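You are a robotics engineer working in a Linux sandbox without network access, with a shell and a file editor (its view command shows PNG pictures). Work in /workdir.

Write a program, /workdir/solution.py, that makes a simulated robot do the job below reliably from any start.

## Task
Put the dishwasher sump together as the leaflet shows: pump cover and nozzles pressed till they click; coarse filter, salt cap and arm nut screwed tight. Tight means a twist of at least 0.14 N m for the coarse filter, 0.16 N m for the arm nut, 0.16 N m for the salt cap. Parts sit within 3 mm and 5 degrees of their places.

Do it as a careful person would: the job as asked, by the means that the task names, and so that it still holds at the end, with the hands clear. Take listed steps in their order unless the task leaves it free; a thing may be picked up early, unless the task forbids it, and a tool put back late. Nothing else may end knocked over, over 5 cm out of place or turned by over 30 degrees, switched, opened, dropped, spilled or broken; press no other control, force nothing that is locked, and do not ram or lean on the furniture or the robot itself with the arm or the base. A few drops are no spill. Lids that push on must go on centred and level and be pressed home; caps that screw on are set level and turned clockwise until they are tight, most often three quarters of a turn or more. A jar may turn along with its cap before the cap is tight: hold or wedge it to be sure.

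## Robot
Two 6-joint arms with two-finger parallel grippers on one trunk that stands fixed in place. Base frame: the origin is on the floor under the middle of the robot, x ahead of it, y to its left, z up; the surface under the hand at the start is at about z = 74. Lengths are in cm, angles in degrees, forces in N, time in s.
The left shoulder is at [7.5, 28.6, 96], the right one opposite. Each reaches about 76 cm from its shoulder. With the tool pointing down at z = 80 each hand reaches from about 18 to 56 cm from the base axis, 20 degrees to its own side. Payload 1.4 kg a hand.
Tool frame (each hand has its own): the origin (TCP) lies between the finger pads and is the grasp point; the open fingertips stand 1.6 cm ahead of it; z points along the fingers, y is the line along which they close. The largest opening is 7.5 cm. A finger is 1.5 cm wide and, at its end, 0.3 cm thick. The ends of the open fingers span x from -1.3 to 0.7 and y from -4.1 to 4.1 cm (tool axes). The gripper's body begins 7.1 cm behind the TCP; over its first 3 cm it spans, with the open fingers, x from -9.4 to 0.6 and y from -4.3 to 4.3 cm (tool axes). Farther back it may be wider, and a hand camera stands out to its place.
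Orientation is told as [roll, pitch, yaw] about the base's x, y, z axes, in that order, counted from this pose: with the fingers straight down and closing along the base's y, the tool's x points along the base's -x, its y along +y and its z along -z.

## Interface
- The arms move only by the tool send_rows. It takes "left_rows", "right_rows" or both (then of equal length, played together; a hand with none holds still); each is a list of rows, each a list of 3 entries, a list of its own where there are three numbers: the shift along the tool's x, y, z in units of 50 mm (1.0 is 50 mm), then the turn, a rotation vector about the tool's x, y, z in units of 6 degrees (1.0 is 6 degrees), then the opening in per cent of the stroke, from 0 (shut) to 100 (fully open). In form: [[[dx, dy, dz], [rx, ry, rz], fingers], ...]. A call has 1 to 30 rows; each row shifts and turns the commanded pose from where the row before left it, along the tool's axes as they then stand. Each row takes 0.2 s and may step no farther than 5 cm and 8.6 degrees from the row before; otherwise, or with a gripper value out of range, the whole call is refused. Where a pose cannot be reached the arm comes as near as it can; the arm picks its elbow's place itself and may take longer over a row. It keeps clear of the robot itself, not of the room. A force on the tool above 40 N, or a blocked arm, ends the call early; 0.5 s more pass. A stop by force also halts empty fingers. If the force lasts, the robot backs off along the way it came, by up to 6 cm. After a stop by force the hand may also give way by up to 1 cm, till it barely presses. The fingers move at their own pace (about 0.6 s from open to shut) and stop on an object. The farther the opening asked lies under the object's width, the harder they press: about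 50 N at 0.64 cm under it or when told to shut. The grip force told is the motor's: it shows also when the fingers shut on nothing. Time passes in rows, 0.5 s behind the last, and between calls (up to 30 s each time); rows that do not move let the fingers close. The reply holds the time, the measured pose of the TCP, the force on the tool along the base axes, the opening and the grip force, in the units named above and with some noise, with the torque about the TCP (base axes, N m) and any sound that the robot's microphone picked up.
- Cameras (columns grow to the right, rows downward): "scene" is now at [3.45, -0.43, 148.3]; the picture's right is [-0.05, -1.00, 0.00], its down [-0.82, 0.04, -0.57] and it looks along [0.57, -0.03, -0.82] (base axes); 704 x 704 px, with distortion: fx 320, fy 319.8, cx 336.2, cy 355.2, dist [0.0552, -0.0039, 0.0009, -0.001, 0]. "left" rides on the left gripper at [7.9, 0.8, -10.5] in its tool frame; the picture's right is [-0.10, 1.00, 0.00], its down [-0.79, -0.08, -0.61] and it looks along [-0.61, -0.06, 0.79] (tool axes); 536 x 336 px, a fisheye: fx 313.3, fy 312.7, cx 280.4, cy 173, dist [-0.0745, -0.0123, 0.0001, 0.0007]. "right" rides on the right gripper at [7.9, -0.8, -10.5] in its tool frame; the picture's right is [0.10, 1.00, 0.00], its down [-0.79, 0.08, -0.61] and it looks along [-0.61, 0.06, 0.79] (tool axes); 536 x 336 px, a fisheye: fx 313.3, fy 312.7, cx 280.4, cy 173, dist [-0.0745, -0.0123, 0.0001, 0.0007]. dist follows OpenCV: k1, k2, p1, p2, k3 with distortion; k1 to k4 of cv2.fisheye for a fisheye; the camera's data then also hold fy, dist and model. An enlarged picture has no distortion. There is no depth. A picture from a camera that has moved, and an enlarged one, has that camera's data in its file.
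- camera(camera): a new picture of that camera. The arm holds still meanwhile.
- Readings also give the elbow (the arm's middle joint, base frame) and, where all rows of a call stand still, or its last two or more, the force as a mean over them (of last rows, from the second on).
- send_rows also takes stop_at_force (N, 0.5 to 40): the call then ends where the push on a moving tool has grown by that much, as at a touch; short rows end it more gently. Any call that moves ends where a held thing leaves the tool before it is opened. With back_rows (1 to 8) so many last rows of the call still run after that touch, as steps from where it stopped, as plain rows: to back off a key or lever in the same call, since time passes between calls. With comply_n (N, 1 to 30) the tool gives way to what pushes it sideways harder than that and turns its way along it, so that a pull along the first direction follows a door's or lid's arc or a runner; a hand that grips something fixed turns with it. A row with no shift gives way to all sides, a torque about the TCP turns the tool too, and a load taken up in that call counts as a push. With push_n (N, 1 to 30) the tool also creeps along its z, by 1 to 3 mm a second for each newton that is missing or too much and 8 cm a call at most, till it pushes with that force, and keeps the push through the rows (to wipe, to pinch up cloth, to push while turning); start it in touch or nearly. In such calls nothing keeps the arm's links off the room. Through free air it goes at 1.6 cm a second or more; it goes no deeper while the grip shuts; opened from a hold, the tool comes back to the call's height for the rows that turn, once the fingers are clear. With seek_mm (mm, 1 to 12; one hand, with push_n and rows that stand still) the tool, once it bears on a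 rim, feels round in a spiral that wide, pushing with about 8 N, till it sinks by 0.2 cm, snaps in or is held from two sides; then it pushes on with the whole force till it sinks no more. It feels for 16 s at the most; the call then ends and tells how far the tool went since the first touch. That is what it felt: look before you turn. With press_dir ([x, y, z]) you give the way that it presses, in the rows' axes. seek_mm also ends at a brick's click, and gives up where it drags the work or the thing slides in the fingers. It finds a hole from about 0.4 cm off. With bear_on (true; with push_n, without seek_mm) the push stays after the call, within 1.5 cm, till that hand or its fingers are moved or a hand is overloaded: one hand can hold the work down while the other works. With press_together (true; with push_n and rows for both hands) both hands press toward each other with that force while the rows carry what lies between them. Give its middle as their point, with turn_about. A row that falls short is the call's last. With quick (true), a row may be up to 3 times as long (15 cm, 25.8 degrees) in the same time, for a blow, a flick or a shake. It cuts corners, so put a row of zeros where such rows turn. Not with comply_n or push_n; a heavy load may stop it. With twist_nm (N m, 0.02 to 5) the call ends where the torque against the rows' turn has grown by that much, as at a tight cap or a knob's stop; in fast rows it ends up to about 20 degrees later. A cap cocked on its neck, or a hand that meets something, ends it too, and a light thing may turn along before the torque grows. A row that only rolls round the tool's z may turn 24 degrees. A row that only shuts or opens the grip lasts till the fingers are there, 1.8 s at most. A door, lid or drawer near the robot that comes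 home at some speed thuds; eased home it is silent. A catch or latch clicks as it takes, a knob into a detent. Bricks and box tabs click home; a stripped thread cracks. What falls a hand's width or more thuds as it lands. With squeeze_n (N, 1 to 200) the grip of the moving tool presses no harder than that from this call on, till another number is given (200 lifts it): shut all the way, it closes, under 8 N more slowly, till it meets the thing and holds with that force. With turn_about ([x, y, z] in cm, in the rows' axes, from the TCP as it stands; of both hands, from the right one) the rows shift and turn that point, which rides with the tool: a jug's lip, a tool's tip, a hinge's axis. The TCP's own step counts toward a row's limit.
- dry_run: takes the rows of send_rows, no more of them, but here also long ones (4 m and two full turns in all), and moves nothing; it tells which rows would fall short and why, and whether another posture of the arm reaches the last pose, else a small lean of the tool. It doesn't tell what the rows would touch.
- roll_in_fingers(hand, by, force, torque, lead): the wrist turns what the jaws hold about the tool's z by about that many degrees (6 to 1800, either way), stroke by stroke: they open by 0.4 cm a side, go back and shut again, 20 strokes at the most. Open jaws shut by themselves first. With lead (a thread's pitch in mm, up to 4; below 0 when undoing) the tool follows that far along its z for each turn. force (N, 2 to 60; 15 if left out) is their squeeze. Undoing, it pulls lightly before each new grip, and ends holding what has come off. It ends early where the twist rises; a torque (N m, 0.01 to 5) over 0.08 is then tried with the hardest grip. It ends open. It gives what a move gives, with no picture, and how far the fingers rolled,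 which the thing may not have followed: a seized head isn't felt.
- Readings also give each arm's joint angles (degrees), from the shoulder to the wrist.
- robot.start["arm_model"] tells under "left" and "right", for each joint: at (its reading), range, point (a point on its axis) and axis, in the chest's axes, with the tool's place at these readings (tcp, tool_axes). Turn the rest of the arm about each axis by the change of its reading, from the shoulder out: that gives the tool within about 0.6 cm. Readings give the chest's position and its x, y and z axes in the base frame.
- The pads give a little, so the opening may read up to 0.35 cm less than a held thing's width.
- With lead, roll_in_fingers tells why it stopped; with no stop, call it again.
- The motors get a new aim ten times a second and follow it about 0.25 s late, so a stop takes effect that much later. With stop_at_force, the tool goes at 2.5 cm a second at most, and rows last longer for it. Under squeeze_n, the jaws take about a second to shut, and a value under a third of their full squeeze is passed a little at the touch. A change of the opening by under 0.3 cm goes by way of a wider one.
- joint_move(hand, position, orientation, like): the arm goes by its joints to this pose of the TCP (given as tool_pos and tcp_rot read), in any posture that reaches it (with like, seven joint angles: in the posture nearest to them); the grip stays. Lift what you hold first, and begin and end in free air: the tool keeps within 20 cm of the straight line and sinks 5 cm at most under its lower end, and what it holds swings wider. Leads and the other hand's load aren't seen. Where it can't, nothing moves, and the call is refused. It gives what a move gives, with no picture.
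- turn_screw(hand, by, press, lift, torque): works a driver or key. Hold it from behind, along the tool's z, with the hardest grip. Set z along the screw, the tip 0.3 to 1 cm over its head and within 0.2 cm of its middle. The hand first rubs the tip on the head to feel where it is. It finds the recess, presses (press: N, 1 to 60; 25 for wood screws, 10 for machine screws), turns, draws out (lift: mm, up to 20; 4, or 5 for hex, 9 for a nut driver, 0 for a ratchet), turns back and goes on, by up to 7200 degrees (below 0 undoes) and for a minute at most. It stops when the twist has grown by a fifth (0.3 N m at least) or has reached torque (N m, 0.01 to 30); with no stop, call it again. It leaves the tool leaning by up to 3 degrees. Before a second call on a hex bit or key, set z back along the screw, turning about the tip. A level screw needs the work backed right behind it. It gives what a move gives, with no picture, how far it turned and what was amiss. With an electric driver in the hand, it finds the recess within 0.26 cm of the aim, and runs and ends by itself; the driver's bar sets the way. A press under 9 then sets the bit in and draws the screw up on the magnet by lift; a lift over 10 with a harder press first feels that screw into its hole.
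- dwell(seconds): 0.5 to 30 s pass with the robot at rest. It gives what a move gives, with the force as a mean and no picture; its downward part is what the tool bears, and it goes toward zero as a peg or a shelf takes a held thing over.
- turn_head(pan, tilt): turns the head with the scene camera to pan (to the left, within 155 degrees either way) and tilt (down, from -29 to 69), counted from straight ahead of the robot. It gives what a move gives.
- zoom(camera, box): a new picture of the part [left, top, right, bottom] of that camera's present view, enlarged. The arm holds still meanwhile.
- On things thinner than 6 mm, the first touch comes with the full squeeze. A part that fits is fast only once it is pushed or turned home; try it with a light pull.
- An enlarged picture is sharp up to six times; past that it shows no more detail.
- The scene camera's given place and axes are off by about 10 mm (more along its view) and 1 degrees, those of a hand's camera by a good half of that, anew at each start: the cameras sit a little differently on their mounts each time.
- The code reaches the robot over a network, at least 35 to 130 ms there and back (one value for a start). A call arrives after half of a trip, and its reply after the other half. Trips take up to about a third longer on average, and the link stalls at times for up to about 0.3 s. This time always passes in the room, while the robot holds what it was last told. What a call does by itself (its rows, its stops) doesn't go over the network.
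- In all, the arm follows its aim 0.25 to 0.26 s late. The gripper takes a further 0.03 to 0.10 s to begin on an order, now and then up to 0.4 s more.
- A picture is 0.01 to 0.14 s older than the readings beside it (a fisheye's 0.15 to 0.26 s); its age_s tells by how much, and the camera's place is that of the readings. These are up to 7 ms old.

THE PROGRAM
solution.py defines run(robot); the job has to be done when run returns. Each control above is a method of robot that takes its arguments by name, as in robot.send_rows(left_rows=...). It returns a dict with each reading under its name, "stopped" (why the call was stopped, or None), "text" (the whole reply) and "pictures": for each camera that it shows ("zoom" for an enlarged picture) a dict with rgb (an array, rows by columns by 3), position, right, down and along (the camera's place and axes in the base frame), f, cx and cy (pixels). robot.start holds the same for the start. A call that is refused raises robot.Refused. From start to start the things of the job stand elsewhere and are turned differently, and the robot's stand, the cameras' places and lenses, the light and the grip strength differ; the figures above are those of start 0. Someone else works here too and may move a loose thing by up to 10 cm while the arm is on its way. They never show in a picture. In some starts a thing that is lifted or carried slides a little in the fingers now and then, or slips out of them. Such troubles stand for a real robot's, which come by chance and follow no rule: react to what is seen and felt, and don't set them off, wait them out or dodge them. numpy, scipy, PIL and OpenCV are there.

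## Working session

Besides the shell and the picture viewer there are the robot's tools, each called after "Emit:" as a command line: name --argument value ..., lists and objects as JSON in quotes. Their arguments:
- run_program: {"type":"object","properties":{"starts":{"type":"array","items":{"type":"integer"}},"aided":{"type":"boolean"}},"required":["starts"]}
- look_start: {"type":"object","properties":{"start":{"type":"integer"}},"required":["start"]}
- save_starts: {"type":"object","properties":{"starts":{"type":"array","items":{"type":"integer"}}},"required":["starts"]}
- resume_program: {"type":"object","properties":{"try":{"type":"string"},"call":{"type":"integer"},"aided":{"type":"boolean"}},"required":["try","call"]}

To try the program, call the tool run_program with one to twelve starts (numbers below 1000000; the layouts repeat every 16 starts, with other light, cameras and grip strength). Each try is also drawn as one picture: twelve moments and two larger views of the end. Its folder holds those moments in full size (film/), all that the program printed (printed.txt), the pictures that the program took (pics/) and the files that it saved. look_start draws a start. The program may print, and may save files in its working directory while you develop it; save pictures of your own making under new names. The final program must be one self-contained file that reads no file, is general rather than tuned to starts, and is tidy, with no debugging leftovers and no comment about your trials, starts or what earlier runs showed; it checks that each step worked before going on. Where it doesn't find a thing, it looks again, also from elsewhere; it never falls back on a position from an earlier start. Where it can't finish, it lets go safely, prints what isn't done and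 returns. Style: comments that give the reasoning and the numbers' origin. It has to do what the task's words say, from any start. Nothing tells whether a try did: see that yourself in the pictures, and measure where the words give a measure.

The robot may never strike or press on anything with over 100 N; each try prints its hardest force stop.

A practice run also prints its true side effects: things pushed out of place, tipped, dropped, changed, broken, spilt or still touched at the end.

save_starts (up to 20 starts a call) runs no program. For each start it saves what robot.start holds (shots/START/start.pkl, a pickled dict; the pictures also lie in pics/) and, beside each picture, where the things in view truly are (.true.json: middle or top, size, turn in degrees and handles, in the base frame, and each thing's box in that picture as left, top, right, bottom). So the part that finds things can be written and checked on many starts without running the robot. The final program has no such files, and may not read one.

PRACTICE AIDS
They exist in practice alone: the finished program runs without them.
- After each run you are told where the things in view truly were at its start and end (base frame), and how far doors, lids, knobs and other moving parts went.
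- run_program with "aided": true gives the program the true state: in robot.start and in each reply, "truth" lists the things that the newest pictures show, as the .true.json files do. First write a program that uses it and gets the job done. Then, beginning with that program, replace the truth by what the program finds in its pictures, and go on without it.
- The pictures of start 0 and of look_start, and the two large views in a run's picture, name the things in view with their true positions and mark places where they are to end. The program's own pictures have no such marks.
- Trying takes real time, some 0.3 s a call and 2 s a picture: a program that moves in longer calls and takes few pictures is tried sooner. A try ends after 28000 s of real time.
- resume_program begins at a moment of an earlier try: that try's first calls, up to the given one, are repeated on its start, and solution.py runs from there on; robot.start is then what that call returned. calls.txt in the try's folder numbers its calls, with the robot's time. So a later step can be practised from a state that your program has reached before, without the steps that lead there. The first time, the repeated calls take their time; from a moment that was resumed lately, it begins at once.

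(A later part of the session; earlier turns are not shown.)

```bash
cd /workdir && cat src/80_plan.py src/85_bench.py src/92_finder.py
```

```text
# ----------------------------------------------------------------------------------------------
# Choosing grasps and ways that keep the hand clear and the arm away from its limits.
# ----------------------------------------------------------------------------------------------
PINCH = np.array([0, 0, 1.0])    # the parts are low, so they are held near the fingertips
TIPS = np.array([(0.65, 0, 1.58), (-0.63, 0, 1.79)])
PLAY = 0.5                       # between each open pad and the part
FULL_STRETCH = 50.7              # of 51.6 cm: the readings go astray as the elbow straightens
SEATING_PITCH = 37 * DEG         # leaning more, the camera sees the seats too much from the side
ASKEW = np.sin(27 * DEG)         # closing less level than this, the fingers cannot come from above
YAW_STEP = 10 * DEG
FIRST_STROKE, STROKE = 60 * DEG, 100 * DEG    # of screwing; the first is made in the carrying grasp


def hand_balls(opening):
    """The hand as balls (x, y, z, radius) in the tool's frame, as measured on side views."""
    balls = []
    for side, z in itertools.product((-1, 1), (1.65, 0.9, 0, -1.1, -2.4, -3.8, -5.2, -6.6)):
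        x0, x1, _, thick = (np.interp(-z, -FINGER[:, 0], column) for column in FINGER[:, 1:].T)
        balls += [(x, side * (opening / 2 + thick / 2), z - min(thick / 2, 0.15), thick / 2)
                  for x in np.linspace(x0 + thick / 2, x1 - thick / 2, int((x1 - x0) / (0.9 + thick)) + 2)]
    balls += [(x, y, -8.1, 1.5) for x in (-8.8, -6.1, -3.3, -0.6) for y in (-3.8, -1.3, 1.3, 3.8)]    # rail
    balls += [(-4.4, 0, -12, 3.6), (-4.4, 0, -18, 5.5), (-4.4, 0, -24, 6)]                             # wrist
    balls += [(x, 0, -12, 1.2) for x in (1, 3.5, 6, 8.5)]                                              # stalk
    balls += [(x, y, z, 0) for x, z in ((10.15, -12.2), (8.46, -10.3)) for y in (-2, 0, 2)]            # camera
    balls = np.array(balls)
    balls[:, 3] += 0.03 * norm(balls[:, [0, 2]] - PINCH[[0, 2]], axis=1)    # for 1.7 degrees of doubt
    return balls


def gaps(balls, poses, obstacles, floor=TABLE):
    """For each pose and ball: the gap to the floor or the nearest obstacle, if that is within 3 cm."""
    poses = np.asarray(poses)
    centres = balls[:, :3] @ poses[:, :3, :3].transpose(0, 2, 1) + poses[:, None, :3, 3]
    nearest = centres[..., 2] - floor
    for shape, pose in obstacles:
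        hull = apply(pose, shape.hull)
        margin = balls[:, 3:] + 3
        close = ((centres > hull.min(0) - margin) & (centres < hull.max(0) + margin)).all(-1)
        if close.any():
            nearest[close] = np.minimum(nearest[close], shape.distance(apply(inv(pose), centres[close])))
    return nearest - balls[:, 3]


def balls_of(thing, pose=np.eye(4)):
    return np.pad(apply(pose, thing.shape.hull), ((0, 0), (0, 1)))


def feasible(arm, poses, margin=7 * DEG):
    """Whether the wrist keeps this far inside its joints' ranges; folded tighter, the arm meets itself."""
    stretch, pitch, yaw, roll = arm.posture(poses)
    return ((np.abs(pitch) < 88 * DEG - margin) & (np.abs(yaw) < 82 * DEG - margin)
            & (np.abs(roll) < 113 * DEG - margin) & (stretch > 20) & (stretch < FULL_STRETCH)
            & (norm((poses @ arm.mount)[:, :2, 3] - arm.base[:2], axis=1) > 14))


def strain(arm, poses, opening, obstacles):
    """How awkward each tool pose is: about 1 for each mild drawback, infinite where it won't do."""
    poses = np.asarray(poses)
    stretch, pitch, _, roll = arm.posture(poses)
    fine = feasible(arm, poses)
    cost = ((np.maximum(stretch - 45, 0) / 2.5) ** 2 + (np.maximum(26 - stretch, 0) / 3) ** 2
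            + (roll / (50 * DEG)) ** 2 + (np.maximum(pitch - 74 * DEG, 0) / (7 * DEG)) ** 2)
    cost[~fine] = np.inf
    if fine.any():
        gap = gaps(hand_balls(min(opening, OPEN)), poses[fine], obstacles)
        cost[fine] += np.where(gap.min(1) > 0.02, 0.6 * np.exp(-np.abs(gap) / 0.4).sum(1), np.inf)
    return cost


def blindness(arm, poses, top, obstacles):
    """The cost of other things hiding a part's top from the camera, 2.5 cm above each tool pose."""
    eyes = (poses @ arm.mount)[:, :3, 3] + 2.5 * UP
    targets = top + np.array([-1, 0, 1])[:, None, None] * poses[:, :3, 1]
    points = targets + np.linspace(0.1, 1, 14)[:, None, None, None] * (eyes - targets)
    gap = gaps(np.pad(points.reshape(-1, 3), ((0, 0), (0, 1))), [np.eye(4)], obstacles)
    return 8 * (gap.reshape(points.shape[:-1]).min(0) < 0.6).sum(0)


def lean_cost(pitch):
    """At 10 degrees the TCP is right under the wrist, so that pressing down does not tip the hand."""
    return ((pitch - 10 * DEG) / (16 * DEG)) ** 2


def grasp(grip, pitch, yaw):
    """The tool's pose in the frame of the upright thing."""
    axes = leaning(yaw, pitch)
    return frame(axes, (grip.along, 0, grip.lowest - ((TIPS - PINCH) @ axes[2]).min()) - axes @ PINCH)


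def way_out(tool):
    """The most upward direction in which the open fingers slide off what lies between them."""
    return unit(UP - tool[2, 1] * tool[:3, 1])


# grasp: the tool in the thing's frame; seat: the thing's pose at the end, if one was asked for.
Plan = collections.namedtuple("Plan", "cost arm width grasp seat", defaults=(np.inf, None, None, None, None))
TURNS = np.array([upright(0, 0, 0, yaw) for yaw in np.arange(0, 2 * np.pi - 0.01, YAW_STEP)])


def planned(arms, thing, pose, obstacles, seat=None, screwed=False, grips=None):
    """The best way to take the thing from pose and, in the same grasp, to set it on seat.

    A thing that is to be screwed may be set on turned any way, but needs room for a first stroke."""
    best = Plan()
    repeat = 1 if screwed else max(1, round(thing.period / YAW_STEP))
    for arm, grip in itertools.product(arms, grips or [grip for grip in thing.grips if grip.seats or seat is None]):
        chosen = np.round(np.array(grip.yaws) / YAW_STEP).astype(int) if grip.yaws else np.arange(len(TURNS))
        shifts, opening = np.arange(0, len(TURNS), repeat), grip.width + 2 * PLAY
        top = apply(pose, 2 * thing.shape.middle + (grip.along, 0, 0))
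        for pitch in np.arange(-6 * DEG, 66 * DEG if seat is None else SEATING_PITCH, 3 * DEG):
            if lean_cost(pitch) > best.cost:
                continue
            grasps = upright(grip.along, 0, 0) @ TURNS @ grasp(grip._replace(along=0), pitch, 0)
            poses = pose @ grasps[chosen]
            taking = lean_cost(pitch) + strain(arm, poses, opening, obstacles)
            taking[np.abs(poses[:, 2, 1]) > ASKEW] = np.inf
            if taking.min() >= best.cost:
                continue
            taking += blindness(arm, poses, top, obstacles)
            for axes in thing.tried:    # what went wrong is tried again some 20 degrees differently
                taking += 2 * np.exp(-((poses[:, :3, :3] - axes) ** 2).sum((1, 2)) / 0.15)
            setting = np.zeros(len(TURNS)) if seat is None else strain(arm, seat @ grasps, opening, obstacles)
            if screwed:
                setting = np.mean([np.roll(setting, back) for back in range(round(FIRST_STROKE / YAW_STEP) + 1)], 0)
            total = taking[:, None] + setting[(chosen[:, None] + shifts) % len(TURNS)]
            which, shift = np.unravel_index(total.argmin(), total.shape)
            if total.min() < best.cost:
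                best = Plan(total.min(), arm, grip.width, grasps[chosen[which]],
                            None if seat is None else seat @ TURNS[shifts[shift]])
    return best


def stroke_for(arm, thing, obstacles):
    """The pitch, and the yaw to start from, at which the hand turns the thing most easily."""
    grip, count, options = thing.grips[0], round(STROKE / YAW_STEP) + 1, []
    for pitch in np.arange(10, 41, 4) * DEG:
        poses = upright(*thing.pose[:3, 3]) @ TURNS @ grasp(grip, pitch, 0)
        cost = strain(arm, poses, grip.width + 2 * PLAY, obstacles)
        cost = lean_cost(pitch) + np.mean([np.roll(cost, back) for back in range(count)], 0)
        options.append((cost.min(), pitch, cost.argmin() * YAW_STEP))
    if min(options)[0] == np.inf:
        raise Mishap(f"the {arm.side} hand has no room to turn the {thing.name}")
    return min(options)[1:]


def within_reach(arm, pose, spare=0.0):
    """The pose, drawn in until the arm has this much length to spare, and leant out to ease the wrist."""
    ahead = unit((pose[:3, 3] - arm.base) * (1, 1, 0))
    for _ in range(4):
        stretch, pitch = arm.posture(pose)[:2]
        far, bent = max(0, stretch + spare - FULL_STRETCH), max(0, pitch - (86 - 3 * spare) * DEG)
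        if not far and not bent:
            break
        pose = nudged(pose, np.r_[-far * ahead, 0.7 * bent * np.cross(ahead, UP)])
    return pose


def way_to(arm, goal, obstacles):
    """Up, across and down: poses along a way on which hand and load clear everything by 2 cm."""
    start, balls = arm.pose, hand_balls(max(arm.width, arm.opening))
    if arm.load:
        balls = np.vstack([balls, balls_of(arm.load, arm.hold)])
    for height in max(start[2, 3], goal[2, 3]) + np.arange(0, 20, 1.0):
        up, over = (within_reach(arm, shifted(end, UP * (height - end[2, 3])), 0.5) for end in (start, goal))
        across = between(up, over, 1.0)
        if not feasible(arm, np.array(across), 0).all():    # then by way of an easy pose
            halfway = turned(arm.bearing((up + over)[:3, 3] / 2)) @ (42, 0, height) + arm.base
            easy = within_reach(arm, frame(leaning(arm.bearing(halfway), 35 * DEG), halfway), 3)
            across = between(up, easy, 1.0) + between(easy, over, 1.0)
        if gaps(balls, [up, *across], obstacles).min() > 2:
            break
    way = [*between(start, up, 2.8), *across[1:-1:2], over, *between(over, goal, 2.8)]
    return [within_reach(arm, pose) for pose in way]


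# ----------------------------------------------------------------------------------------------
# What is known about the bench. The sump is bolted down, so it is the measure of all the rest:
# every camera is located by how it sees the sump.
# ----------------------------------------------------------------------------------------------
HALVES = {"left": (22, 82, -8, 46), "right": (22, 82, -66, -6)}
SEEN = 0.45    # true finds score 0.55 to 0.95, false ones under 0.4
SUNK = {"valve ball": 0.2, "yellow nozzle": 0.7, "green nozzle": 0.7}    # into holes of the peg board


def grid(region, step):
    x, y = np.meshgrid(np.arange(*region[:2], step), np.arange(*region[2:], step))
    return np.c_[x.ravel(), y.ravel(), np.full(x.size, TABLE)]


def around(thing, margin, pose=None):
    """Points that enclose the thing with a margin."""
    hull = apply(thing.pose if pose is None else pose, thing.shape.hull)
    return (hull[:, None] + margin * np.vstack([np.eye(3), -np.eye(3)])).reshape(-1, 3)


class Bench:
    def __init__(self, robot):
        self.robot = robot
        self.things = make_kit()
        self.sump, self.board, self.bar = (self.things[name] for name in ("sump", "peg board", "nozzle arm"))
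        self.loose = [self.board] + [self.things[step.part] for step in STEPS]
        self.arms = {side: Arm(robot, side) for side in HALVES}
        self.lens = robot.start["pictures"]["scene"]
        self.eye = told_pose(self.lens)

    def models(self, *but):
        return [thing.model for thing in self.things.values() if thing.pose is not None and thing not in but]

    def scene_view(self, points):
        return View(zoomed(self.robot, "scene", self.lens, apply(inv(self.eye), points)), self.eye)

    def find_sump(self):
        for pan, tilt in ((-8, 57), (0, 50), (-16, 62)):    # the first centres the mat
            self.robot.turn_head(pan=pan, tilt=tilt)
            self.lens = self.robot.camera(camera="scene")["pictures"]["scene"]
            self.eye = told_pose(self.lens)
            found = searched(self.scene_view(corners_of(WHOLE)), self.sump, grid((32, 66, -26, 14), 0.6), [])
            for _, guess in found[:3]:
                view = self.scene_view(around(self.sump, 2, guess))
                prior = doubt(0.3, 0.3, 1.2, 1)
                prior[:3, :3] += 2 * np.outer(view.pose[:3, 2], view.pose[:3, 2])
                fit = fitted([view], [(self.sump.shape, np.eye(4))], guess, prior)
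                if fit.quality > 0.75:
                    self.sump.pose = upright(*guess[:2, 3], TABLE, yaw_of(fit.pose))
                    self.eye = self.sump.pose @ inv(fit.pose) @ self.eye
                    return
        raise Mishap("the sump is not to be seen")

    def spots_for(self, thing, region):
        """Where the thing could lie: on the mat or on the peg board, and not inside another thing."""
        spots = grid(region, 0.5 if np.ptp(thing.shape.hull[:, 0]) > 10 else 0.25)
        for other in self.things.values():
            if other.pose is None or other is thing:
                continue
            local, hull = apply(inv(other.pose), spots * (1, 1, 0) + UP * other.centre[2]), other.shape.hull
            inside = ((local > 0.9 * hull.min(0)) & (local < 0.9 * hull.max(0))).all(1)
            if other is self.board:
                spots[inside, 2] += 1.3 - SUNK.get(thing.name.rstrip(" 12"), 0)
            elif other.name == "sieve rest":
                spots[inside, 2] -= SIEVE_REST[2]
            else:
                spots = spots[~inside]
        if thing.name == "flat sieve" and self.things["sieve rest"].pose is None:
            spots[:, 2] -= SIEVE_REST[2]    # it hides its rest
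        return spots

    def survey(self):
        """Looks for the loose things where they last were, and for the missing ones all over the mat."""
        views = {side: self.scene_view(corners_of(np.add(half, (0, 0, -6, 6)))) for side, half in HALVES.items()}
        # The large things go first, since they carry or hide the small ones.
        things = sorted((thing for thing in self.loose if not thing.stray and not thing.fast),
                        key=lambda thing: -np.prod(np.ptp(thing.shape.hull, axis=0)))
        for thing in things:
            if thing.pose is not None and all(judged(view, thing, thing.pose, self.models(thing))[0] < SEEN
                                              for view in views.values()):
                note("survey: lost", thing.name)
                thing.pose = None
        for thing in things:
            if thing.pose is None:
                found = [entry for side, view in views.items()
                         for entry in searched(view, thing, self.spots_for(thing, HALVES[side]), self.models())]
                thing.pose = best_first([(SEEN, None), *found])[0][1]
                note("survey", thing.name, [round(f[0], 2) for f in best_first(found)[:1]], None if thing.pose is None else (thing.pose[:3, 3], round(yaw_of(thing.pose) / DEG)))
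            if thing.pose is not None:
                thing.backdrop = {side: view.thumbnail for side, view in views.items()}
        sieve, rest = self.things["flat sieve"], self.things["sieve rest"]
        if rest.pose is None and sieve.pose is not None:
            rest.pose = sieve.pose @ upright(*SIEVE_REST)
        return views

    def sight(self, arm, thing, views, looseness, least=0.55):
        """Fits a resting thing in hand views and learns from it where the arm is. Gives the fit."""
        tool = arm.pose
        to_thing = lever(thing.pose[:3, 3] - tool[:3, 3])
        prior = to_thing @ (2 * arm.error.spread(arm.read) + doubt(0.05, 0.05, 0.2, 0.2)) @ to_thing.T + looseness
        fit = fitted(views, [(thing.shape, np.eye(4))], thing.pose, prior, self.models(thing))
        note("  sight", thing.name, fit.quality, fit.count, offset(fit.pose, thing.pose) * U)
        dump(views, thing, fit, self.models(thing))
        if fit.quality < least or fit.count < 25:
            return None
        back = inv(to_thing)
        arm.error.learn(arm.read, thing.pose @ inv(fit.pose) @ tool, back @ (4 * fit.spread + looseness) @ back.T)
        change = arm.pose @ inv(tool)
        for view in views:
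            view.pose = change @ view.pose
        if arm.load:
            arm.load.pose = arm.pose @ arm.hold
        return fit._replace(pose=change @ fit.pose)

    def sight_sump(self, arm, *more_views):
        # Up to 45 degrees off the camera's axis: wider pictures get too coarse.
        points = apply(inv(arm.pose @ arm.mount), around(self.sump, 2))
        points = points / np.maximum(points[:, 2:], 1e-3)
        points = np.c_[np.clip(points[:, :2], -0.9, 0.9), np.ones(len(points))]
        view = arm.look(apply(arm.pose @ arm.mount, points))
        return self.sight(arm, self.sump, [view, *more_views], doubt(0, 0, 0, 0))

    def sight_loose(self, arm, thing, margin):
        """Updates where a loose thing lies, as this arm sees it."""
        view = arm.look(around(thing, 0.4 + margin))
        fit = self.sight(arm, thing, [view], doubt(0.3 * margin, 0.1, 2 if thing.stray else 0.5, 6))
        if fit:
            axes = fit.pose if thing.stray else turned(yaw_of(fit.pose @ inv(thing.pose))) @ thing.pose[:3, :3]
            thing.pose = thing.shape.centred(axes, apply(fit.pose, thing.shape.middle))
        return fit

    def sight_placed(self, arm, thing, looseness, *more_views):
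        """Updates where a thing on the sump is, from one picture with the sump and one without."""
        views = [arm.look(around(thing, 0.8)), *more_views]
        self.sight_sump(arm, *views)
        fit = fitted(views, [(thing.shape, np.eye(4))], thing.pose, looseness, self.models(thing))
        note("  placed", thing.name, fit.quality, fit.count, offset(fit.pose, thing.pose) * U)
        dump(views, thing, fit, self.models(thing))
        if fit.quality < 0.55 or fit.count < 25:
            return False
        thing.pose = fit.pose
        return True

    def sight_bar(self, arm, *more_views):
        """Updates how the nozzle arm, which turns freely on its spindle, has swung with its nozzles."""
        spread = 4
        for _ in range(9):
            before = yaw_of(self.bar.pose)
            if not self.sight_placed(arm, self.bar, doubt(0.1, 0.1, 0.7, spread), *more_views):
                # Look for it more widely, and then farther round.
                self.bar.pose, spread = self.bar.pose @ upright(0, 0, 0, 36 * DEG * (spread > 4)), 15
            elif abs(wrapped(yaw_of(self.bar.pose) - before)) < 2 * DEG:
                break
            else:
                self.robot.dwell(seconds=2)    # it may be swinging still
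            more_views = ()
        else:
            raise Mishap("the nozzle arm is not seen at rest on its spindle")
        for step in STEPS:
            if step.mate == self.bar.name and self.things[step.part].fast:
                self.things[step.part].pose = self.bar.pose @ upright(*step.place)

    def sight_load(self, arm):
        """Updates how the load sits in the fingers, where it may have slid. Gives the picture."""
        load, tool = arm.load, arm.pose
        load.pose = arm.held
        pinch = frame(tool, apply(tool, PINCH))    # it turns and slides about the pads
        axes, place = np.kron(np.eye(2), tool[:3, :3]), inv(pinch) @ load.pose
        fits = []
        for looseness in (1, 3.5) if arm.width > 0.2 else ():
            view = arm.look(around(load, 0.6 * looseness))
            prior = axes @ np.diag(looseness * np.array([0.2, 0.04, 0.2, 1.2 * DEG, 5 * DEG, 2 * DEG])) ** 2 @ axes.T
            fit = fitted([view], [(load.shape, place)], pinch, prior, self.models(load))
            note("  load", load.name, fit.quality, fit.count, axes.T @ offset(fit.pose, pinch) * U, arm.width)
            dump([view], load, fit._replace(pose=fit.pose @ place), self.models(load))
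            fits.append((fit.quality, looseness, fit.pose, view))
            if fit.quality > 0.65:
                break
        if not fits or max(fits)[0] < 0.5:
            raise Mishap(f"the {load.name} is not seen in the fingers")
        load.pose = max(fits)[2] @ place
        arm.hold = inv(tool) @ load.pose
        return max(fits)[3]


# ----------------------------------------------------------------------------------------------
# Looking for a part that the survey has not found.
# ----------------------------------------------------------------------------------------------
# In the sump's frame: behind it and inside its near wall, which the scene camera cannot see, then
# the rest of the mat.
LOOKOUTS = [(x, y, 2) for x in (-8, 8, 30, -30, 48) for y in (10, -4, -18)]


class Finder(Hands):
    def look_at(self, centre, size):
        """Yields an arm, at each of two places from which its camera sees that centre."""
        for arm in sorted(self.arms.values(), key=lambda arm: norm(centre - arm.base)):
            poses = viewpoints(arm, centre, size, self.models())
            if len(poses) == 2:
                self.take_turn(arm)
                for pose in poses:
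                    arm.opening = OPEN
                    self.travel(arm, pose)
                    yield arm
                return

    def wide_views(self, thing, views):
        """Yields (picture, an earlier one like it if there is one, the means to enlarge a part of it)s."""
        yield [(view, thing.backdrop and thing.backdrop[side], self.scene_view) for side, view in views.items()]
        for centre in apply(self.sump.pose, LOOKOUTS):
            for arm in itertools.islice(self.look_at(centre, 11), 1):
                yield [(arm.look(cube(centre, (12, 12, 0))), None, arm.look)]

    def confirmed(self, thing, guess):
        """The thing's pose, if close pictures from two sides agree on one near the guess."""
        shape, found = thing.shape, None
        centre = apply(guess, shape.middle)
        for arm in self.look_at(centre, shape.size):
            if norm(centre - self.sump.centre) < 18:
                self.sight_sump(arm)
            view, others = arm.look(cube(centre, 0.7 * shape.size + 1.2)), self.models()
            if found is None:
                found = tumbled(view, thing, centre, 1.3, others)
                found = best_first(found + rated(view, thing, [refitted(view, thing, guess, 0.6, 5, others)]))[:6]
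            else:
                again = rated(view, thing, [refitted(view, thing, pose, 0.5, 3, others) for _, pose in found])
                found = best_first([((first[0] * second[0]) ** 0.5, second[1]) for first, second in zip(found, again)])
            stray_note(self, "hand", view, thing, centre, found)    #dev
            if not found or found[0][0] < 0.5:
                return None
        return found and settled(thing, found[0][1], UP, self.models(), 1.0)

    def find_stray(self, thing, views):
        shape, dismissed = thing.shape, []
        for group in self.wide_views(thing, views):
            others, guesses = self.models(), []
            for view, before, enlarge in group:
                for centre in clues(view, thing, others, before):
                    close = enlarge(cube(centre, shape.size + 1))
                    close.mat = view.mat
                    found = tumbled(close, thing, centre, 0.8 + 0.3 * shape.size, others)
                    stray_note(self, "clue", close, thing, centre, found, view, before)    #dev
                    for score, pose in found[:1]:
                        guesses.append((score, settled(thing, pose, unit(view.pose[:3, 3] - centre), others, 4)))
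                    if found and found[0][0] > 0.7:
                        break
            for score, guess in best_first(guesses)[:3]:
                if score > 0.42 and all(norm((guess - old)[:3, 3]) > 1 for old in dismissed):
                    pose = self.confirmed(thing, guess)
                    if pose is not None:
                        return pose
                    dismissed.append(guess)
        raise Mishap(f"the {thing.name} is not to be found")

    def locate(self, thing):
        """Brings up to date where the loose things are, and this one above all."""
        for arm in self.arms.values():
            self.park(arm)
        if thing.stray:
            thing.pose = None
        views = self.survey()
        if thing.pose is None:
            pose = self.find_stray(thing, views)
            centre = apply(pose, thing.shape.middle)
            if thing.name == "thrust ring" and pose[2, 2] < 0:    # it is the same on both sides
                pose = pose @ frame(DOWN)
            thing.stray = tilt_of(pose) > 4 * DEG and not thing.shape.spheres
            thing.pose = thing.shape.centred(pose if thing.stray else turned(yaw_of(pose)), centre)
            thing.tried = ()
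            note("FOUND", thing.name, thing.centre, tilt_of(thing.pose) / DEG, truth(self.robot.last, thing))
```

```bash
cd /workdir && cat src/90_hands.py src/70_arm.py
```

```text
# ----------------------------------------------------------------------------------------------
# Taking things and putting them down.
# ----------------------------------------------------------------------------------------------
STAGING = (29, 58, -49, 37)    # the part of the mat that is easy to reach and clear of the leaflet
EASY = 9                       # a plan that costs more is worth a second grasp


class Hands(Bench):
    def travel(self, arm, goal):
        arm.lag = np.zeros(6)
        if arm.astray:
            with contextlib.suppress(Mishap):
                arm.move(within_reach(arm, shifted(arm.pose, 4 * UP), 2.5))
            arm.renew_aim()
        arm.move(*way_to(arm, goal, self.models(arm.load)))

    def park(self, arm):
        """High up and to the side, where the arm hides nothing from the scene camera."""
        place = np.array([27, 44 * np.sign(arm.base[1]), 100])
        if norm(arm.pose[:3, 3] - place) > 6:
            self.travel(arm, frame(leaning(arm.bearing(place), 20 * DEG), place))

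    def take_turn(self, arm):
        """Gets the other arm out of the way and, the first time, this one to know its error."""
        for other in self.arms.values():
            if other is not arm:
                self.park(other)
        middle = self.sump.pose[:3, 3]
        # From 11 cm short of the sump and 18 cm up, the camera sees all of it beside the fingers.
        for turn, pitch in ((0, 16), (25, 24), (-20, 20), (10, 12)):
            if len(arm.error.sightings) >= 2:
                return
            yaw = arm.bearing(middle) + turn * DEG * np.sign(arm.base[1])
            self.travel(arm, frame(leaning(yaw, pitch * DEG), middle + turned(yaw) @ (-11, 0, 18)))
            self.sight_sump(arm)
            if arm.mat is None:
                arm.mat = mat_tints(arm.look(cube(middle, (16, 16, 0))), self.models())
        if not arm.error.sightings:
            raise Mishap(f"the {arm.side} camera does not see the sump")

    def close_on(self, arm, thing, goal, width):
        """Brings the open fingers the last of the way and shuts them, again if the hand jumps at that.

        If they hold something too wide, that is what lies under the grip, and they try a little higher."""
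        opening = arm.opening
        for _ in range(4):
            for _ in range(3):
                arm.make_up(goal[:3, 3], turn=0.5)
                arm.move(goal, stride=0.2)
                if np.abs(offset(arm.pose, goal)[:3]).max() < 0.16:
                    break
            arm.shut(goal)
            note("  shut", arm.width, width, _, offset(arm.pose, goal) * U)
            if arm.width < width - 0.5:
                break
            if arm.width > width + (0.4 if thing.stray else 0.1):
                goal = shifted(goal, 0.2 * UP)
            elif thing.fast or abs(arm.pose[2, 3] - goal[2, 3]) < 0.3:
                return
            arm.opening = opening
            arm.play([arm.aim])
        raise Mishap(f"the fingers missed the {thing.name}")

    def take_hold(self, plan, thing):
        """Comes down on the thing, looking twice on the way, and shuts the fingers on it."""
        if not plan.arm:
            raise Mishap(f"no hand can get at the {thing.name}")
        arm, wide = plan.arm, plan.width + 2 * PLAY
        self.take_turn(arm)
        thing.tried += ((thing.pose @ plan.grasp)[:3, :3],)

        def over(height):
            return within_reach(arm, shifted(thing.pose @ plan.grasp, way_out(thing.pose @ plan.grasp) * height))

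        depth = min(apply(thing.pose, thing.shape.hull)[:, 2].max() - apply(over(0), TIPS)[:, 2].min(), 4)
        arm.opening = min(OPEN, wide + 2)
        self.travel(arm, over(depth + 2))
        for margin, height, opening, turn in ((1.5, depth + 0.6, wide + 2, 0.7), (0.4, min(depth, 0.5), wide, 0.3)):
            if not self.sight_loose(arm, thing, margin):
                # The first time it has most likely been moved; the second, it does not lie as was thought.
                thing.stray |= len(thing.tried) > 1 and thing in self.loose
                raise Mishap(f"the {thing.name} is not where it was")
            arm.make_up(over(0)[:3, 3], turn=turn)
            arm.opening = min(OPEN, opening)
            arm.move(over(height), stride=0.3)
        self.close_on(arm, thing, over(0), plan.width)
        arm.load, arm.hold, arm.grasp = thing, inv(arm.pose) @ thing.pose, plan.grasp

    def lift(self, arm, height):
        way = UP if arm.load else way_out(arm.pose)
        arm.move(within_reach(arm, shifted(arm.pose, way * height)), stride=0.7, squeeze_n=200)

    def pick(self, plan, thing):
        note("PICK", thing.name, plan.arm.side, plan.cost, np.arccos(-(thing.pose @ plan.grasp)[2, 2]) / DEG, thing.pose[:3, 3])
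        self.take_hold(plan, thing)
        self.lift(plan.arm, 2.5)
        self.sight_load(plan.arm)
        thing.stray = False

    def sink(self, arm, seat, height, turn=0.3):
        """One stage of the way down the seat's axis. Gives the height that the load got to."""
        arm.make_up(arm.held[:3, 3], turn=turn)
        drop = arm.held[2, 3] - seat[2, 3] - height
        arm.move(within_reach(arm, shifted(seat, UP * height) @ inv(arm.hold)), stride=np.clip(abs(drop) / 4, 0.08, 0.5))
        note("   sink %.2f" % height, offset(arm.held, seat) * U)
        return arm.held[2, 3] - seat[2, 3]

    def bear(self, arm, seat, push, rub=0.0):
        """Presses the load down, rubbing it to and fro along a star. Gives the height it got to."""
        here = shifted(seat, UP * (arm.held[2, 3] - seat[2, 3]))
        way = [shifted(here, turned(angle) @ (rub, 0, 0)) for angle in np.arange(7 if rub else 0) * 154 * DEG]
        arm.move(*[pose @ inv(arm.hold) for pose in (here, *way, here)], push=push, stride=0.3, rest=1)
        note("   bear", push, offset(arm.held, seat) * U, arm.force)
        return arm.held[2, 3] - seat[2, 3]

    def let_go(self, arm):
        arm.load.pose = arm.held
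        arm.release()
        self.lift(arm, 4)

    def free_place(self, arm, thing, held_at, width, drawback=lambda pose: 0):
        """A clear place on the mat for the thing in this grasp: (drawback, pose), the least of a few."""
        others, options = self.models(thing), []
        spots = grid(STAGING, 2.5)
        # Near where the thing is, and about 42 cm out, where the hand can lean every way.
        order = norm(spots - thing.centre, axis=1) + 2 * np.abs(norm((spots - arm.base)[:, :2], axis=1) - 42)
        for spot in spots[np.argsort(order)]:
            poses = upright(*spot) @ TURNS
            poses = poses[gaps(balls_of(thing)[::3], poses, others, floor=-np.inf).min(1) > 2.9]
            if not len(poses):
                continue
            costs = strain(arm, poses @ held_at, width + 2 * PLAY, others)
            for index in np.argsort(costs)[:7 if thing.period else 1:2]:
                if costs[index] < np.inf:
                    later = drawback(poses[index])
                    options.append((later + costs[index] / 3, len(options), later, poses[index]))
            if len(options) > (8 if options and min(options)[2] < EASY else 40):
                break
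        return min(options)[2:] if options else (np.inf, None)

    def open_spot(self, arm, thing):
        """A spot on the mat with room all round it, where the hand can lean every way."""
        spots = grid(STAGING, 2.5)
        room = gaps(np.c_[spots + UP, np.full(len(spots), 13)], [np.eye(4)], self.models(thing), -np.inf)[0]
        return spots[np.argmax(np.minimum(room, 3) - 0.3 * np.abs(norm((spots - arm.base)[:, :2], axis=1) - 38))]

    def put_down(self, arm, place):
        thing, shape = arm.load, arm.load.shape
        note("PUT", thing.name, place[:3, 3], yaw_of(place) / DEG, tilt_of(place) / DEG)
        self.travel(arm, shifted(place, UP * 2.5) @ inv(arm.hold))
        if not thing.stray:
            self.sight_load(arm)
        self.sink(arm, place, 1.3, turn=0.8)
        height = self.sink(arm, place, 0.5)
        # So far from the last sighting the table's height is unsure by half a centimetre: it is felt for.
        for _ in range(5):
            before, height = height, self.bear(arm, place, 2.5)
            if before - height < 0.08 and height < 0.4 or height < -0.7:
                break
        self.let_go(arm)
        if thing.stray or tilt_of(place) > 10 * DEG:
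            # It has toppled into place, and is looked for afresh.
            thing.stray = True
            return
        thing.pose = shape.lying(turned(yaw_of(place)), np.array([*thing.centre[:2], TABLE]))
        if not self.sight_loose(arm, thing, 0.8):
            thing.stray = True
            raise Mishap(f"the {thing.name} did not stay where it was put")

    def next_move(self, thing, seat, screwed):
        """What to do toward getting the thing on its seat: (plan, what it takes, where that is put).

        Far parts can only be reached with the hand laid too flat for seating them, so they are
        first brought nearer; and a part that stands in the hand's way is first set aside."""
        arms, others = self.arms.values(), self.models(thing)
        direct = planned(arms, thing, thing.pose, others, seat, screwed)
        options = [(direct.cost, 0, direct, thing, None)]
        if direct.cost > EASY:
            fetch = planned(arms, thing, thing.pose, others)
            if fetch.arm:
                later, place = self.free_place(fetch.arm, thing, fetch.grasp, fetch.width,
                                               lambda pose: planned(arms, thing, pose, others, seat, screwed).cost)
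                options.append((max(fetch.cost, later) + 3, 1, fetch, thing, place))
        for arm in arms if thing.stray and min(options)[0] > 2 * EASY else ():
            plan, place = righting(arm, thing, self.open_spot(arm, thing), others)
            options.append((plan.cost, len(options), plan, thing, place))
        for other in self.loose if min(options)[0] > 2 * EASY else ():
            if other is thing or not other.grips or other.pose is None or norm(other.centre - thing.centre) > 28:
                continue
            rest = self.models(thing, other)
            if planned(arms, thing, thing.pose, rest).cost + EASY > min(options)[0]:
                continue
            away = planned(arms, other, other.pose, self.models(other))
            if away.arm:
                later, place = self.free_place(
                    away.arm, other, away.grasp, away.width,
                    lambda pose: planned(arms, thing, thing.pose, [*rest, (other.shape, pose)]).cost)
                options.append((max(away.cost, later) + EASY, len(options), away, other, place))
        note("options", [(round(o[0], 1), o[3].name) for o in options])
        if min(options)[0] == np.inf:
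            raise Mishap(f"no hand can get at the {thing.name}")
        return min(options)[2:]


# ----------------------------------------------------------------------------------------------
# The arms.
# ----------------------------------------------------------------------------------------------
OPEN = 7.5
JOINTS = (0, 1, 3, 4, 5, 6)    # of the seven readings, the third is always zero
JOINT_STIFFNESS = 100 * np.array([80, 80, 80, 10, 10, 10])    # N cm per radian, from pressing on the sump
DOWN = np.diag([-1.0, 1.0, -1.0])    # the tool's axes at roll, pitch and yaw 0

# A finger, from pictures of it, in sections: z, its x from and to, its y from and to (counted
# outward from half the opening).
FINGER = np.array([(1.7, -0.65, 0.67, -0.04, 0.2), (-1.29, -3.4, 0.8, 0.1, 0.62),
                   (-4.92, -8.0, 0.76, 0.25, 2.16), (-6.7, -10.0, 0.7, 0.3, 2.4)])


class Mishap(Exception):
    """A step went wrong in a way that a fresh look and another try may put right."""


def leaning(yaw, pitch):
    """Tool axes with the fingers leaning out by pitch toward yaw, and closing on the level."""
    return turned(yaw) @ rotation([0, -pitch, 0]) @ DOWN


def between(start, end, stride):
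    """Poses along the straight way, no farther apart than stride; 1 cm counts as 2.5 degrees."""
    step = offset(end, start)
    count = int(max(norm(step[:3]), norm(step[3:]) / (2.5 * DEG)) / stride) + 1
    return [nudged(start, step * (index + 1) / count) for index in range(count)]


def finger_outlines(opening):
    shape = Shape(0.1)
    for side, line in itertools.product((-1, 1), (
            [(0.67, 0.18, 1.445), (0.795, 0.62, -1.29), (0.755, 2.16, -4.92)], [(0.62, 0.02, 1.58), (0.62, 0.15, 1.58)],
            [(0.5, -0.04, 1.6), (-0.63, 0.01, 1.79)], [(-0.78, -0.035, 1.525), (-4.26, 0.16, -2.23)])):
        shape.lines(*[(x, side * (y + opening / 2), z) for x, y, z in line])
    return shape


class ReadingError:
    """Learns from sightings how the true pose of a tool differs from the read one.

    It is a Gaussian process over nudges. Its smooth part holds the scene camera's error (fixed
    in the room), the arm's sag (turning with the shoulder) and the hand camera's error (fixed in
    the tool); its rough part makes the newest sighting nearby count most."""

    def __init__(self, base):
        self.base = base
        self.sightings = []    # read pose, nudge to the seen pose, its covariance

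    def _features(self, pose):
        way = pose[:3, 3] - self.base
        shoulder = turned(np.arctan2(way[1], way[0]))
        room = lever(pose[:3, 3] - (50, 0, TABLE)) @ doubt(1.8, 1.0, 0.7, 1.0) ** 0.5
        smooth = np.hstack([room, np.kron(np.diag([0.5, 3 * DEG]), shoulder),
                            np.kron(np.diag([0.1, 0.7 * DEG]), pose[:3, :3])])
        return smooth, np.r_[pose[:3, 3], 10 * pose[:3, :3].ravel()]

    def _kernel(self, these, those):
        (a, here), (b, there) = (zip(*features) for features in (these, those))
        apart = norm(np.array(here)[:, None] - there, axis=2)
        return np.vstack(a) @ np.vstack(b).T + np.kron(np.exp(-apart / 40), doubt(0.3, 0.3, 0.8, 0.8))

    def learn(self, read, seen, spread):
        place = self._features(read)[1]
        self.sightings = [old for old in self.sightings[-40:] if norm(self._features(old[0])[1] - place) > 2.5]
        self.sightings.append((read, offset(seen, read), spread + doubt(0.005, 0.005, 0.03, 0.03)))
        reads, nudges, spreads = zip(*self.sightings)
        self.known = [self._features(pose) for pose in reads]
        self.inverse = inv(self._kernel(self.known, self.known) + block_diag(*spreads))
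        self.weights = self.inverse @ np.concatenate(nudges)

    def nudge(self, read):
        return self._kernel([self._features(read)], self.known) @ self.weights if self.sightings else np.zeros(6)

    def spread(self, read):
        here = [self._features(read)]
        if not self.sightings:
            return self._kernel(here, here)
        link = self._kernel(here, self.known)
        return self._kernel(here, here) - link @ self.inverse @ link.T


class Arm:
    """One arm with its gripper and camera. Poses are true ones unless they are called read or aim."""

    def __init__(self, robot, side):
        self.robot, self.side = robot, side
        start = robot.start
        self.links, self.chest = start["arm_model"][side], np.array(start["chest position"])
        self.base = (self.chest + self.links["point"][0]) * (1, 1, 0)
        self.error = ReadingError(self.base)
        self.heard = ""
        self._note(start)
        self.aim = self.read          # the commanded pose, from which rows count
        self.astray = False           # whether that is only a guess
        self.lag = np.zeros(6)        # by how much the aim has to lead the reading
        self.thrust = np.zeros(6)     # by how much more it leads in order to press down
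        self.opening = OPEN
        self.lens = start["pictures"][side]
        self.mount = inv(self.read) @ told_pose(self.lens)
        self.mat = None               # the mat's tints, as this camera sees them
        self.load, self.hold = None, None    # what is held, and its pose in the tool's frame
        self.grasp = None                    # the tool's pose in the load's frame when it was taken

    def _note(self, reply):
        self.reply = reply
        axes = Rotation.from_euler("xyz", reply[self.side + "_tcp_rot"], degrees=True).as_matrix() @ DOWN
        self.read = frame(axes, reply[self.side + "_tool_pos"])
        self.width = reply[self.side + "_gripper_width"]
        self.heard += str(reply.get("heard", ""))
        self.force = np.array(reply.get(self.side + "_mean force") or reply[self.side + "_ft_force"])    #dev
        self.twist = reply[self.side + "_ft_torque"][2]    #dev
        if extra(reply): note("  !!", extra(reply))

    @property
    def pose(self):
        return nudged(self.read, self.error.nudge(self.read))

    @property
    def held(self):
        """The pose of the load."""
        return self.pose @ self.hold

    @property
    def yaw(self):
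        """Toward where the fingers lean."""
        return np.arctan2(-self.pose[0, 1], self.pose[1, 1])

    def read_for(self, pose):
        read = nudged(pose, -self.error.nudge(self.read))
        for _ in range(2):
            read = nudged(pose, -self.error.nudge(read))
        return read

    def bearing(self, point):
        return np.arctan2(point[1] - self.base[1], point[0] - self.base[0])

    def posture(self, poses):
        """Shoulder-to-wrist stretch, and the wrist's pitch, yaw and roll, for any number of poses.

        From arm_model: links of 26.4 and 25.2 cm that start 2 cm off the base axis, 7.3 cm on to the
        wrist's yaw axis, 16.7 cm more to the TCP, which lies 4.4 cm off the roll axis."""
        poses = np.asarray(poses)
        origin = poses[..., :3, 3]
        somewhere = origin.reshape(-1, 3)[0]
        nudge = self.error.nudge(poses if poses.ndim == 2 else frame(leaning(self.bearing(somewhere), 0.5), somewhere))
        x, y, z = np.moveaxis(rotation(-nudge[3:]) @ poses[..., :3, :3], -1, 0)
        wrist = origin - nudge[:3] - 16.7 * z - 4.4 * x - self.base
        ahead = unit(wrist * (1, 1, 0))
        along = lambda a, b: (a * b).sum(-1)
        aside = np.cross(UP, ahead)
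        lean = np.arctan2(along(z, ahead), -z[..., 2])
        out = along(wrist, ahead) - 7.3 * np.sin(lean) - 2
        rise = wrist[..., 2] + 7.3 * np.cos(lean) - self.chest[2]
        stretch = np.hypot(out, rise)
        forearm = np.arctan2(rise, out) - np.arccos(np.minimum((stretch ** 2 + 25.2 ** 2 - 26.4 ** 2) / (50.4 * stretch), 1))
        return (stretch, forearm - lean + 76.2 * DEG, np.arcsin(np.clip(along(z, aside), -1, 1)),
                np.arctan2(along(x, aside), along(y, aside)))

    def play(self, aims, **options):
        """Sends the aim through these poses. Gives whether a twist that was asked for ended that."""
        for first in range(0, len(aims), 30):
            rows = []
            for aim in aims[first:first + 30]:
                step, self.aim = inv(self.aim) @ aim, aim
                rows.append([(step[:3, 3] / 5).round(6).tolist(), (rotvec(step) / (6 * DEG)).round(6).tolist(),
                             100 * self.opening / OPEN])
            self._note(self.robot.send_rows(**{self.side + "_rows": rows}, **options))
            stopped = self.reply["stopped"]
            if stopped or "out of reach" in self.reply["text"]:
                # The robot has then set the aim back to about where the tool is.
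                self.aim, self.lag, self.thrust, self.astray = self.read, np.zeros(6), np.zeros(6), True
                if not stopped or "torque grew" not in stopped:
                    raise Mishap(f"the {self.side} arm fell short: {stopped or 'out of reach'}")
                return True
        return False

    def renew_aim(self):
        """After a stop the aim is known only roughly; a joint move, in free air, sets it outright."""
        angles = Rotation.from_matrix(self.read[:3, :3] @ DOWN).as_euler("xyz", degrees=True)
        with contextlib.suppress(self.robot.Refused):
            reply = self.robot.joint_move(hand=self.side, position=self.read[:3, 3].tolist(), orientation=angles.tolist(),
                                          like=self.reply[self.side + "_joint angles"])
            self.aim, self.astray = self.read, bool(reply["stopped"])
            self._note(reply)

    def give(self):
        """The lead of the aim at which the fingertips press straight down with 1 N.

        The wrist is much softer than the shoulder, so merely aiming lower would also push outward."""
        moved, columns = np.eye(4), []
        for joint in JOINTS:
            axis, point = moved[:3, :3] @ self.links["axis"][joint], apply(moved, self.links["point"][joint])
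            columns.append(np.r_[np.cross(axis, self.read[:3, 3] - self.chest - point), axis])
            turn = rotation(axis * DEG * (self.reply[self.side + "_joint angles"][joint] - self.links["at"][joint]))
            moved = frame(turn, point - turn @ point) @ moved
        down = -self.read[:3, :3] @ self.pose[2, :3]
        torques = np.array(columns) @ np.r_[down, np.cross(self.read[:3, :3] @ PINCH, down)]
        return torques / JOINT_STIFFNESS @ columns

    def move(self, *poses, stride=3.0, push=0.0, rest=0, **options):
        """Goes through the poses in straight lines, eases into the last and stays for rest rows."""
        self.thrust = push * self.give()
        aims = [self.aim]
        for pose in poses:
            aims += between(aims[-1], nudged(self.read_for(pose), self.lag + self.thrust), stride)
        return self.play(aims[1:-1] + between(aims[-2], aims[-1], 1.0) + rest * aims[-1:], **options)

    def make_up(self, point, across=0.8, height=0.7, turn=0.3):
        """Lets later moves make up these shares of what the last one missed by at the point.

        Part of each miss is chance, and a turn of the hand reverses joints, whose friction then
        upsets the place: so less than the whole is made up, and least of the turn."""
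        to_point = lever(point - self.pose[:3, 3])
        miss = to_point @ (offset(self.aim, self.read) - self.thrust - self.lag)
        self.lag += inv(to_point) @ (miss * (across, across, height, turn, turn, turn))
        most = np.repeat((1.2, 2.5 * DEG), 3)    # more than this is no friction but something in the way
        self.lag = np.clip(self.lag, -most, most)

    def shut(self, pose):
        """Softly: a pad that meets a fixed part first would jolt the arm with the whole squeeze.

        Even so it shakes the joints loose, and about a third of the lag, which was friction, goes."""
        self.lag = 0.65 * self.lag
        self.move(pose)
        self.opening = 0.0
        self.play([self.aim], squeeze_n=22)    # a row that does nothing else waits for the fingers

    def release(self):
        """Takes the strain out of the arm, so that it does not spring away, and opens a little."""
        self.lag = np.zeros(6)
        self.move(self.pose, stride=0.8)
        self.opening, self.load = min(self.width + 2 * PLAY + 0.15, OPEN), None
        self.play([self.aim])

    def look(self, points):
        """An enlarged picture of these points, with the hand itself masked out."""
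        tool = self.pose
        local = apply(inv(tool @ self.mount), points)
        view = View(zoomed(self.robot, self.side, self.lens, local), tool @ self.mount)
        bodies = [list(itertools.product((-10, 0.7), (-9, 9), (-5.8, -9)))]
        for side, index in itertools.product((-1, 1), range(len(FINGER) - 1)):
            bodies.append([(x, side * (y + self.width / 2), row[0])
                           for row in FINGER[index:index + 2] for x in row[1:3] for y in row[3:]])
        for body in bodies:
            cv2.fillConvexPoly(view.blind, cv2.convexHull(view.pixels(apply(tool, body)).astype(np.int32)), 1)
        view.blind, view.mat = cv2.dilate(view.blind, np.ones((7, 7), np.uint8)), self.mat
        return view

    def find_mount(self):
        """Finds where the camera truly sits from how it sees the open fingers."""
        tips = list(itertools.product((-3, 1), (-5, 5), (-3, 3)))
        view = View(zoomed(self.robot, self.side, self.lens, apply(inv(self.mount), tips)), self.mount)
        prior = doubt(0.5, 0.5, 0.6, 0.6)
        prior[:3, :3] += np.outer(self.mount[:3, 2], self.mount[:3, 2])    # 1 cm more along its view
        fit = fitted([view], [(finger_outlines(self.width), np.eye(4))], np.eye(4), prior)
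        note(self.side, "mount", fit.quality)
        if fit.quality > 0.6:
            self.mount = inv(fit.pose) @ self.mount
        return fit.quality > 0.6
```

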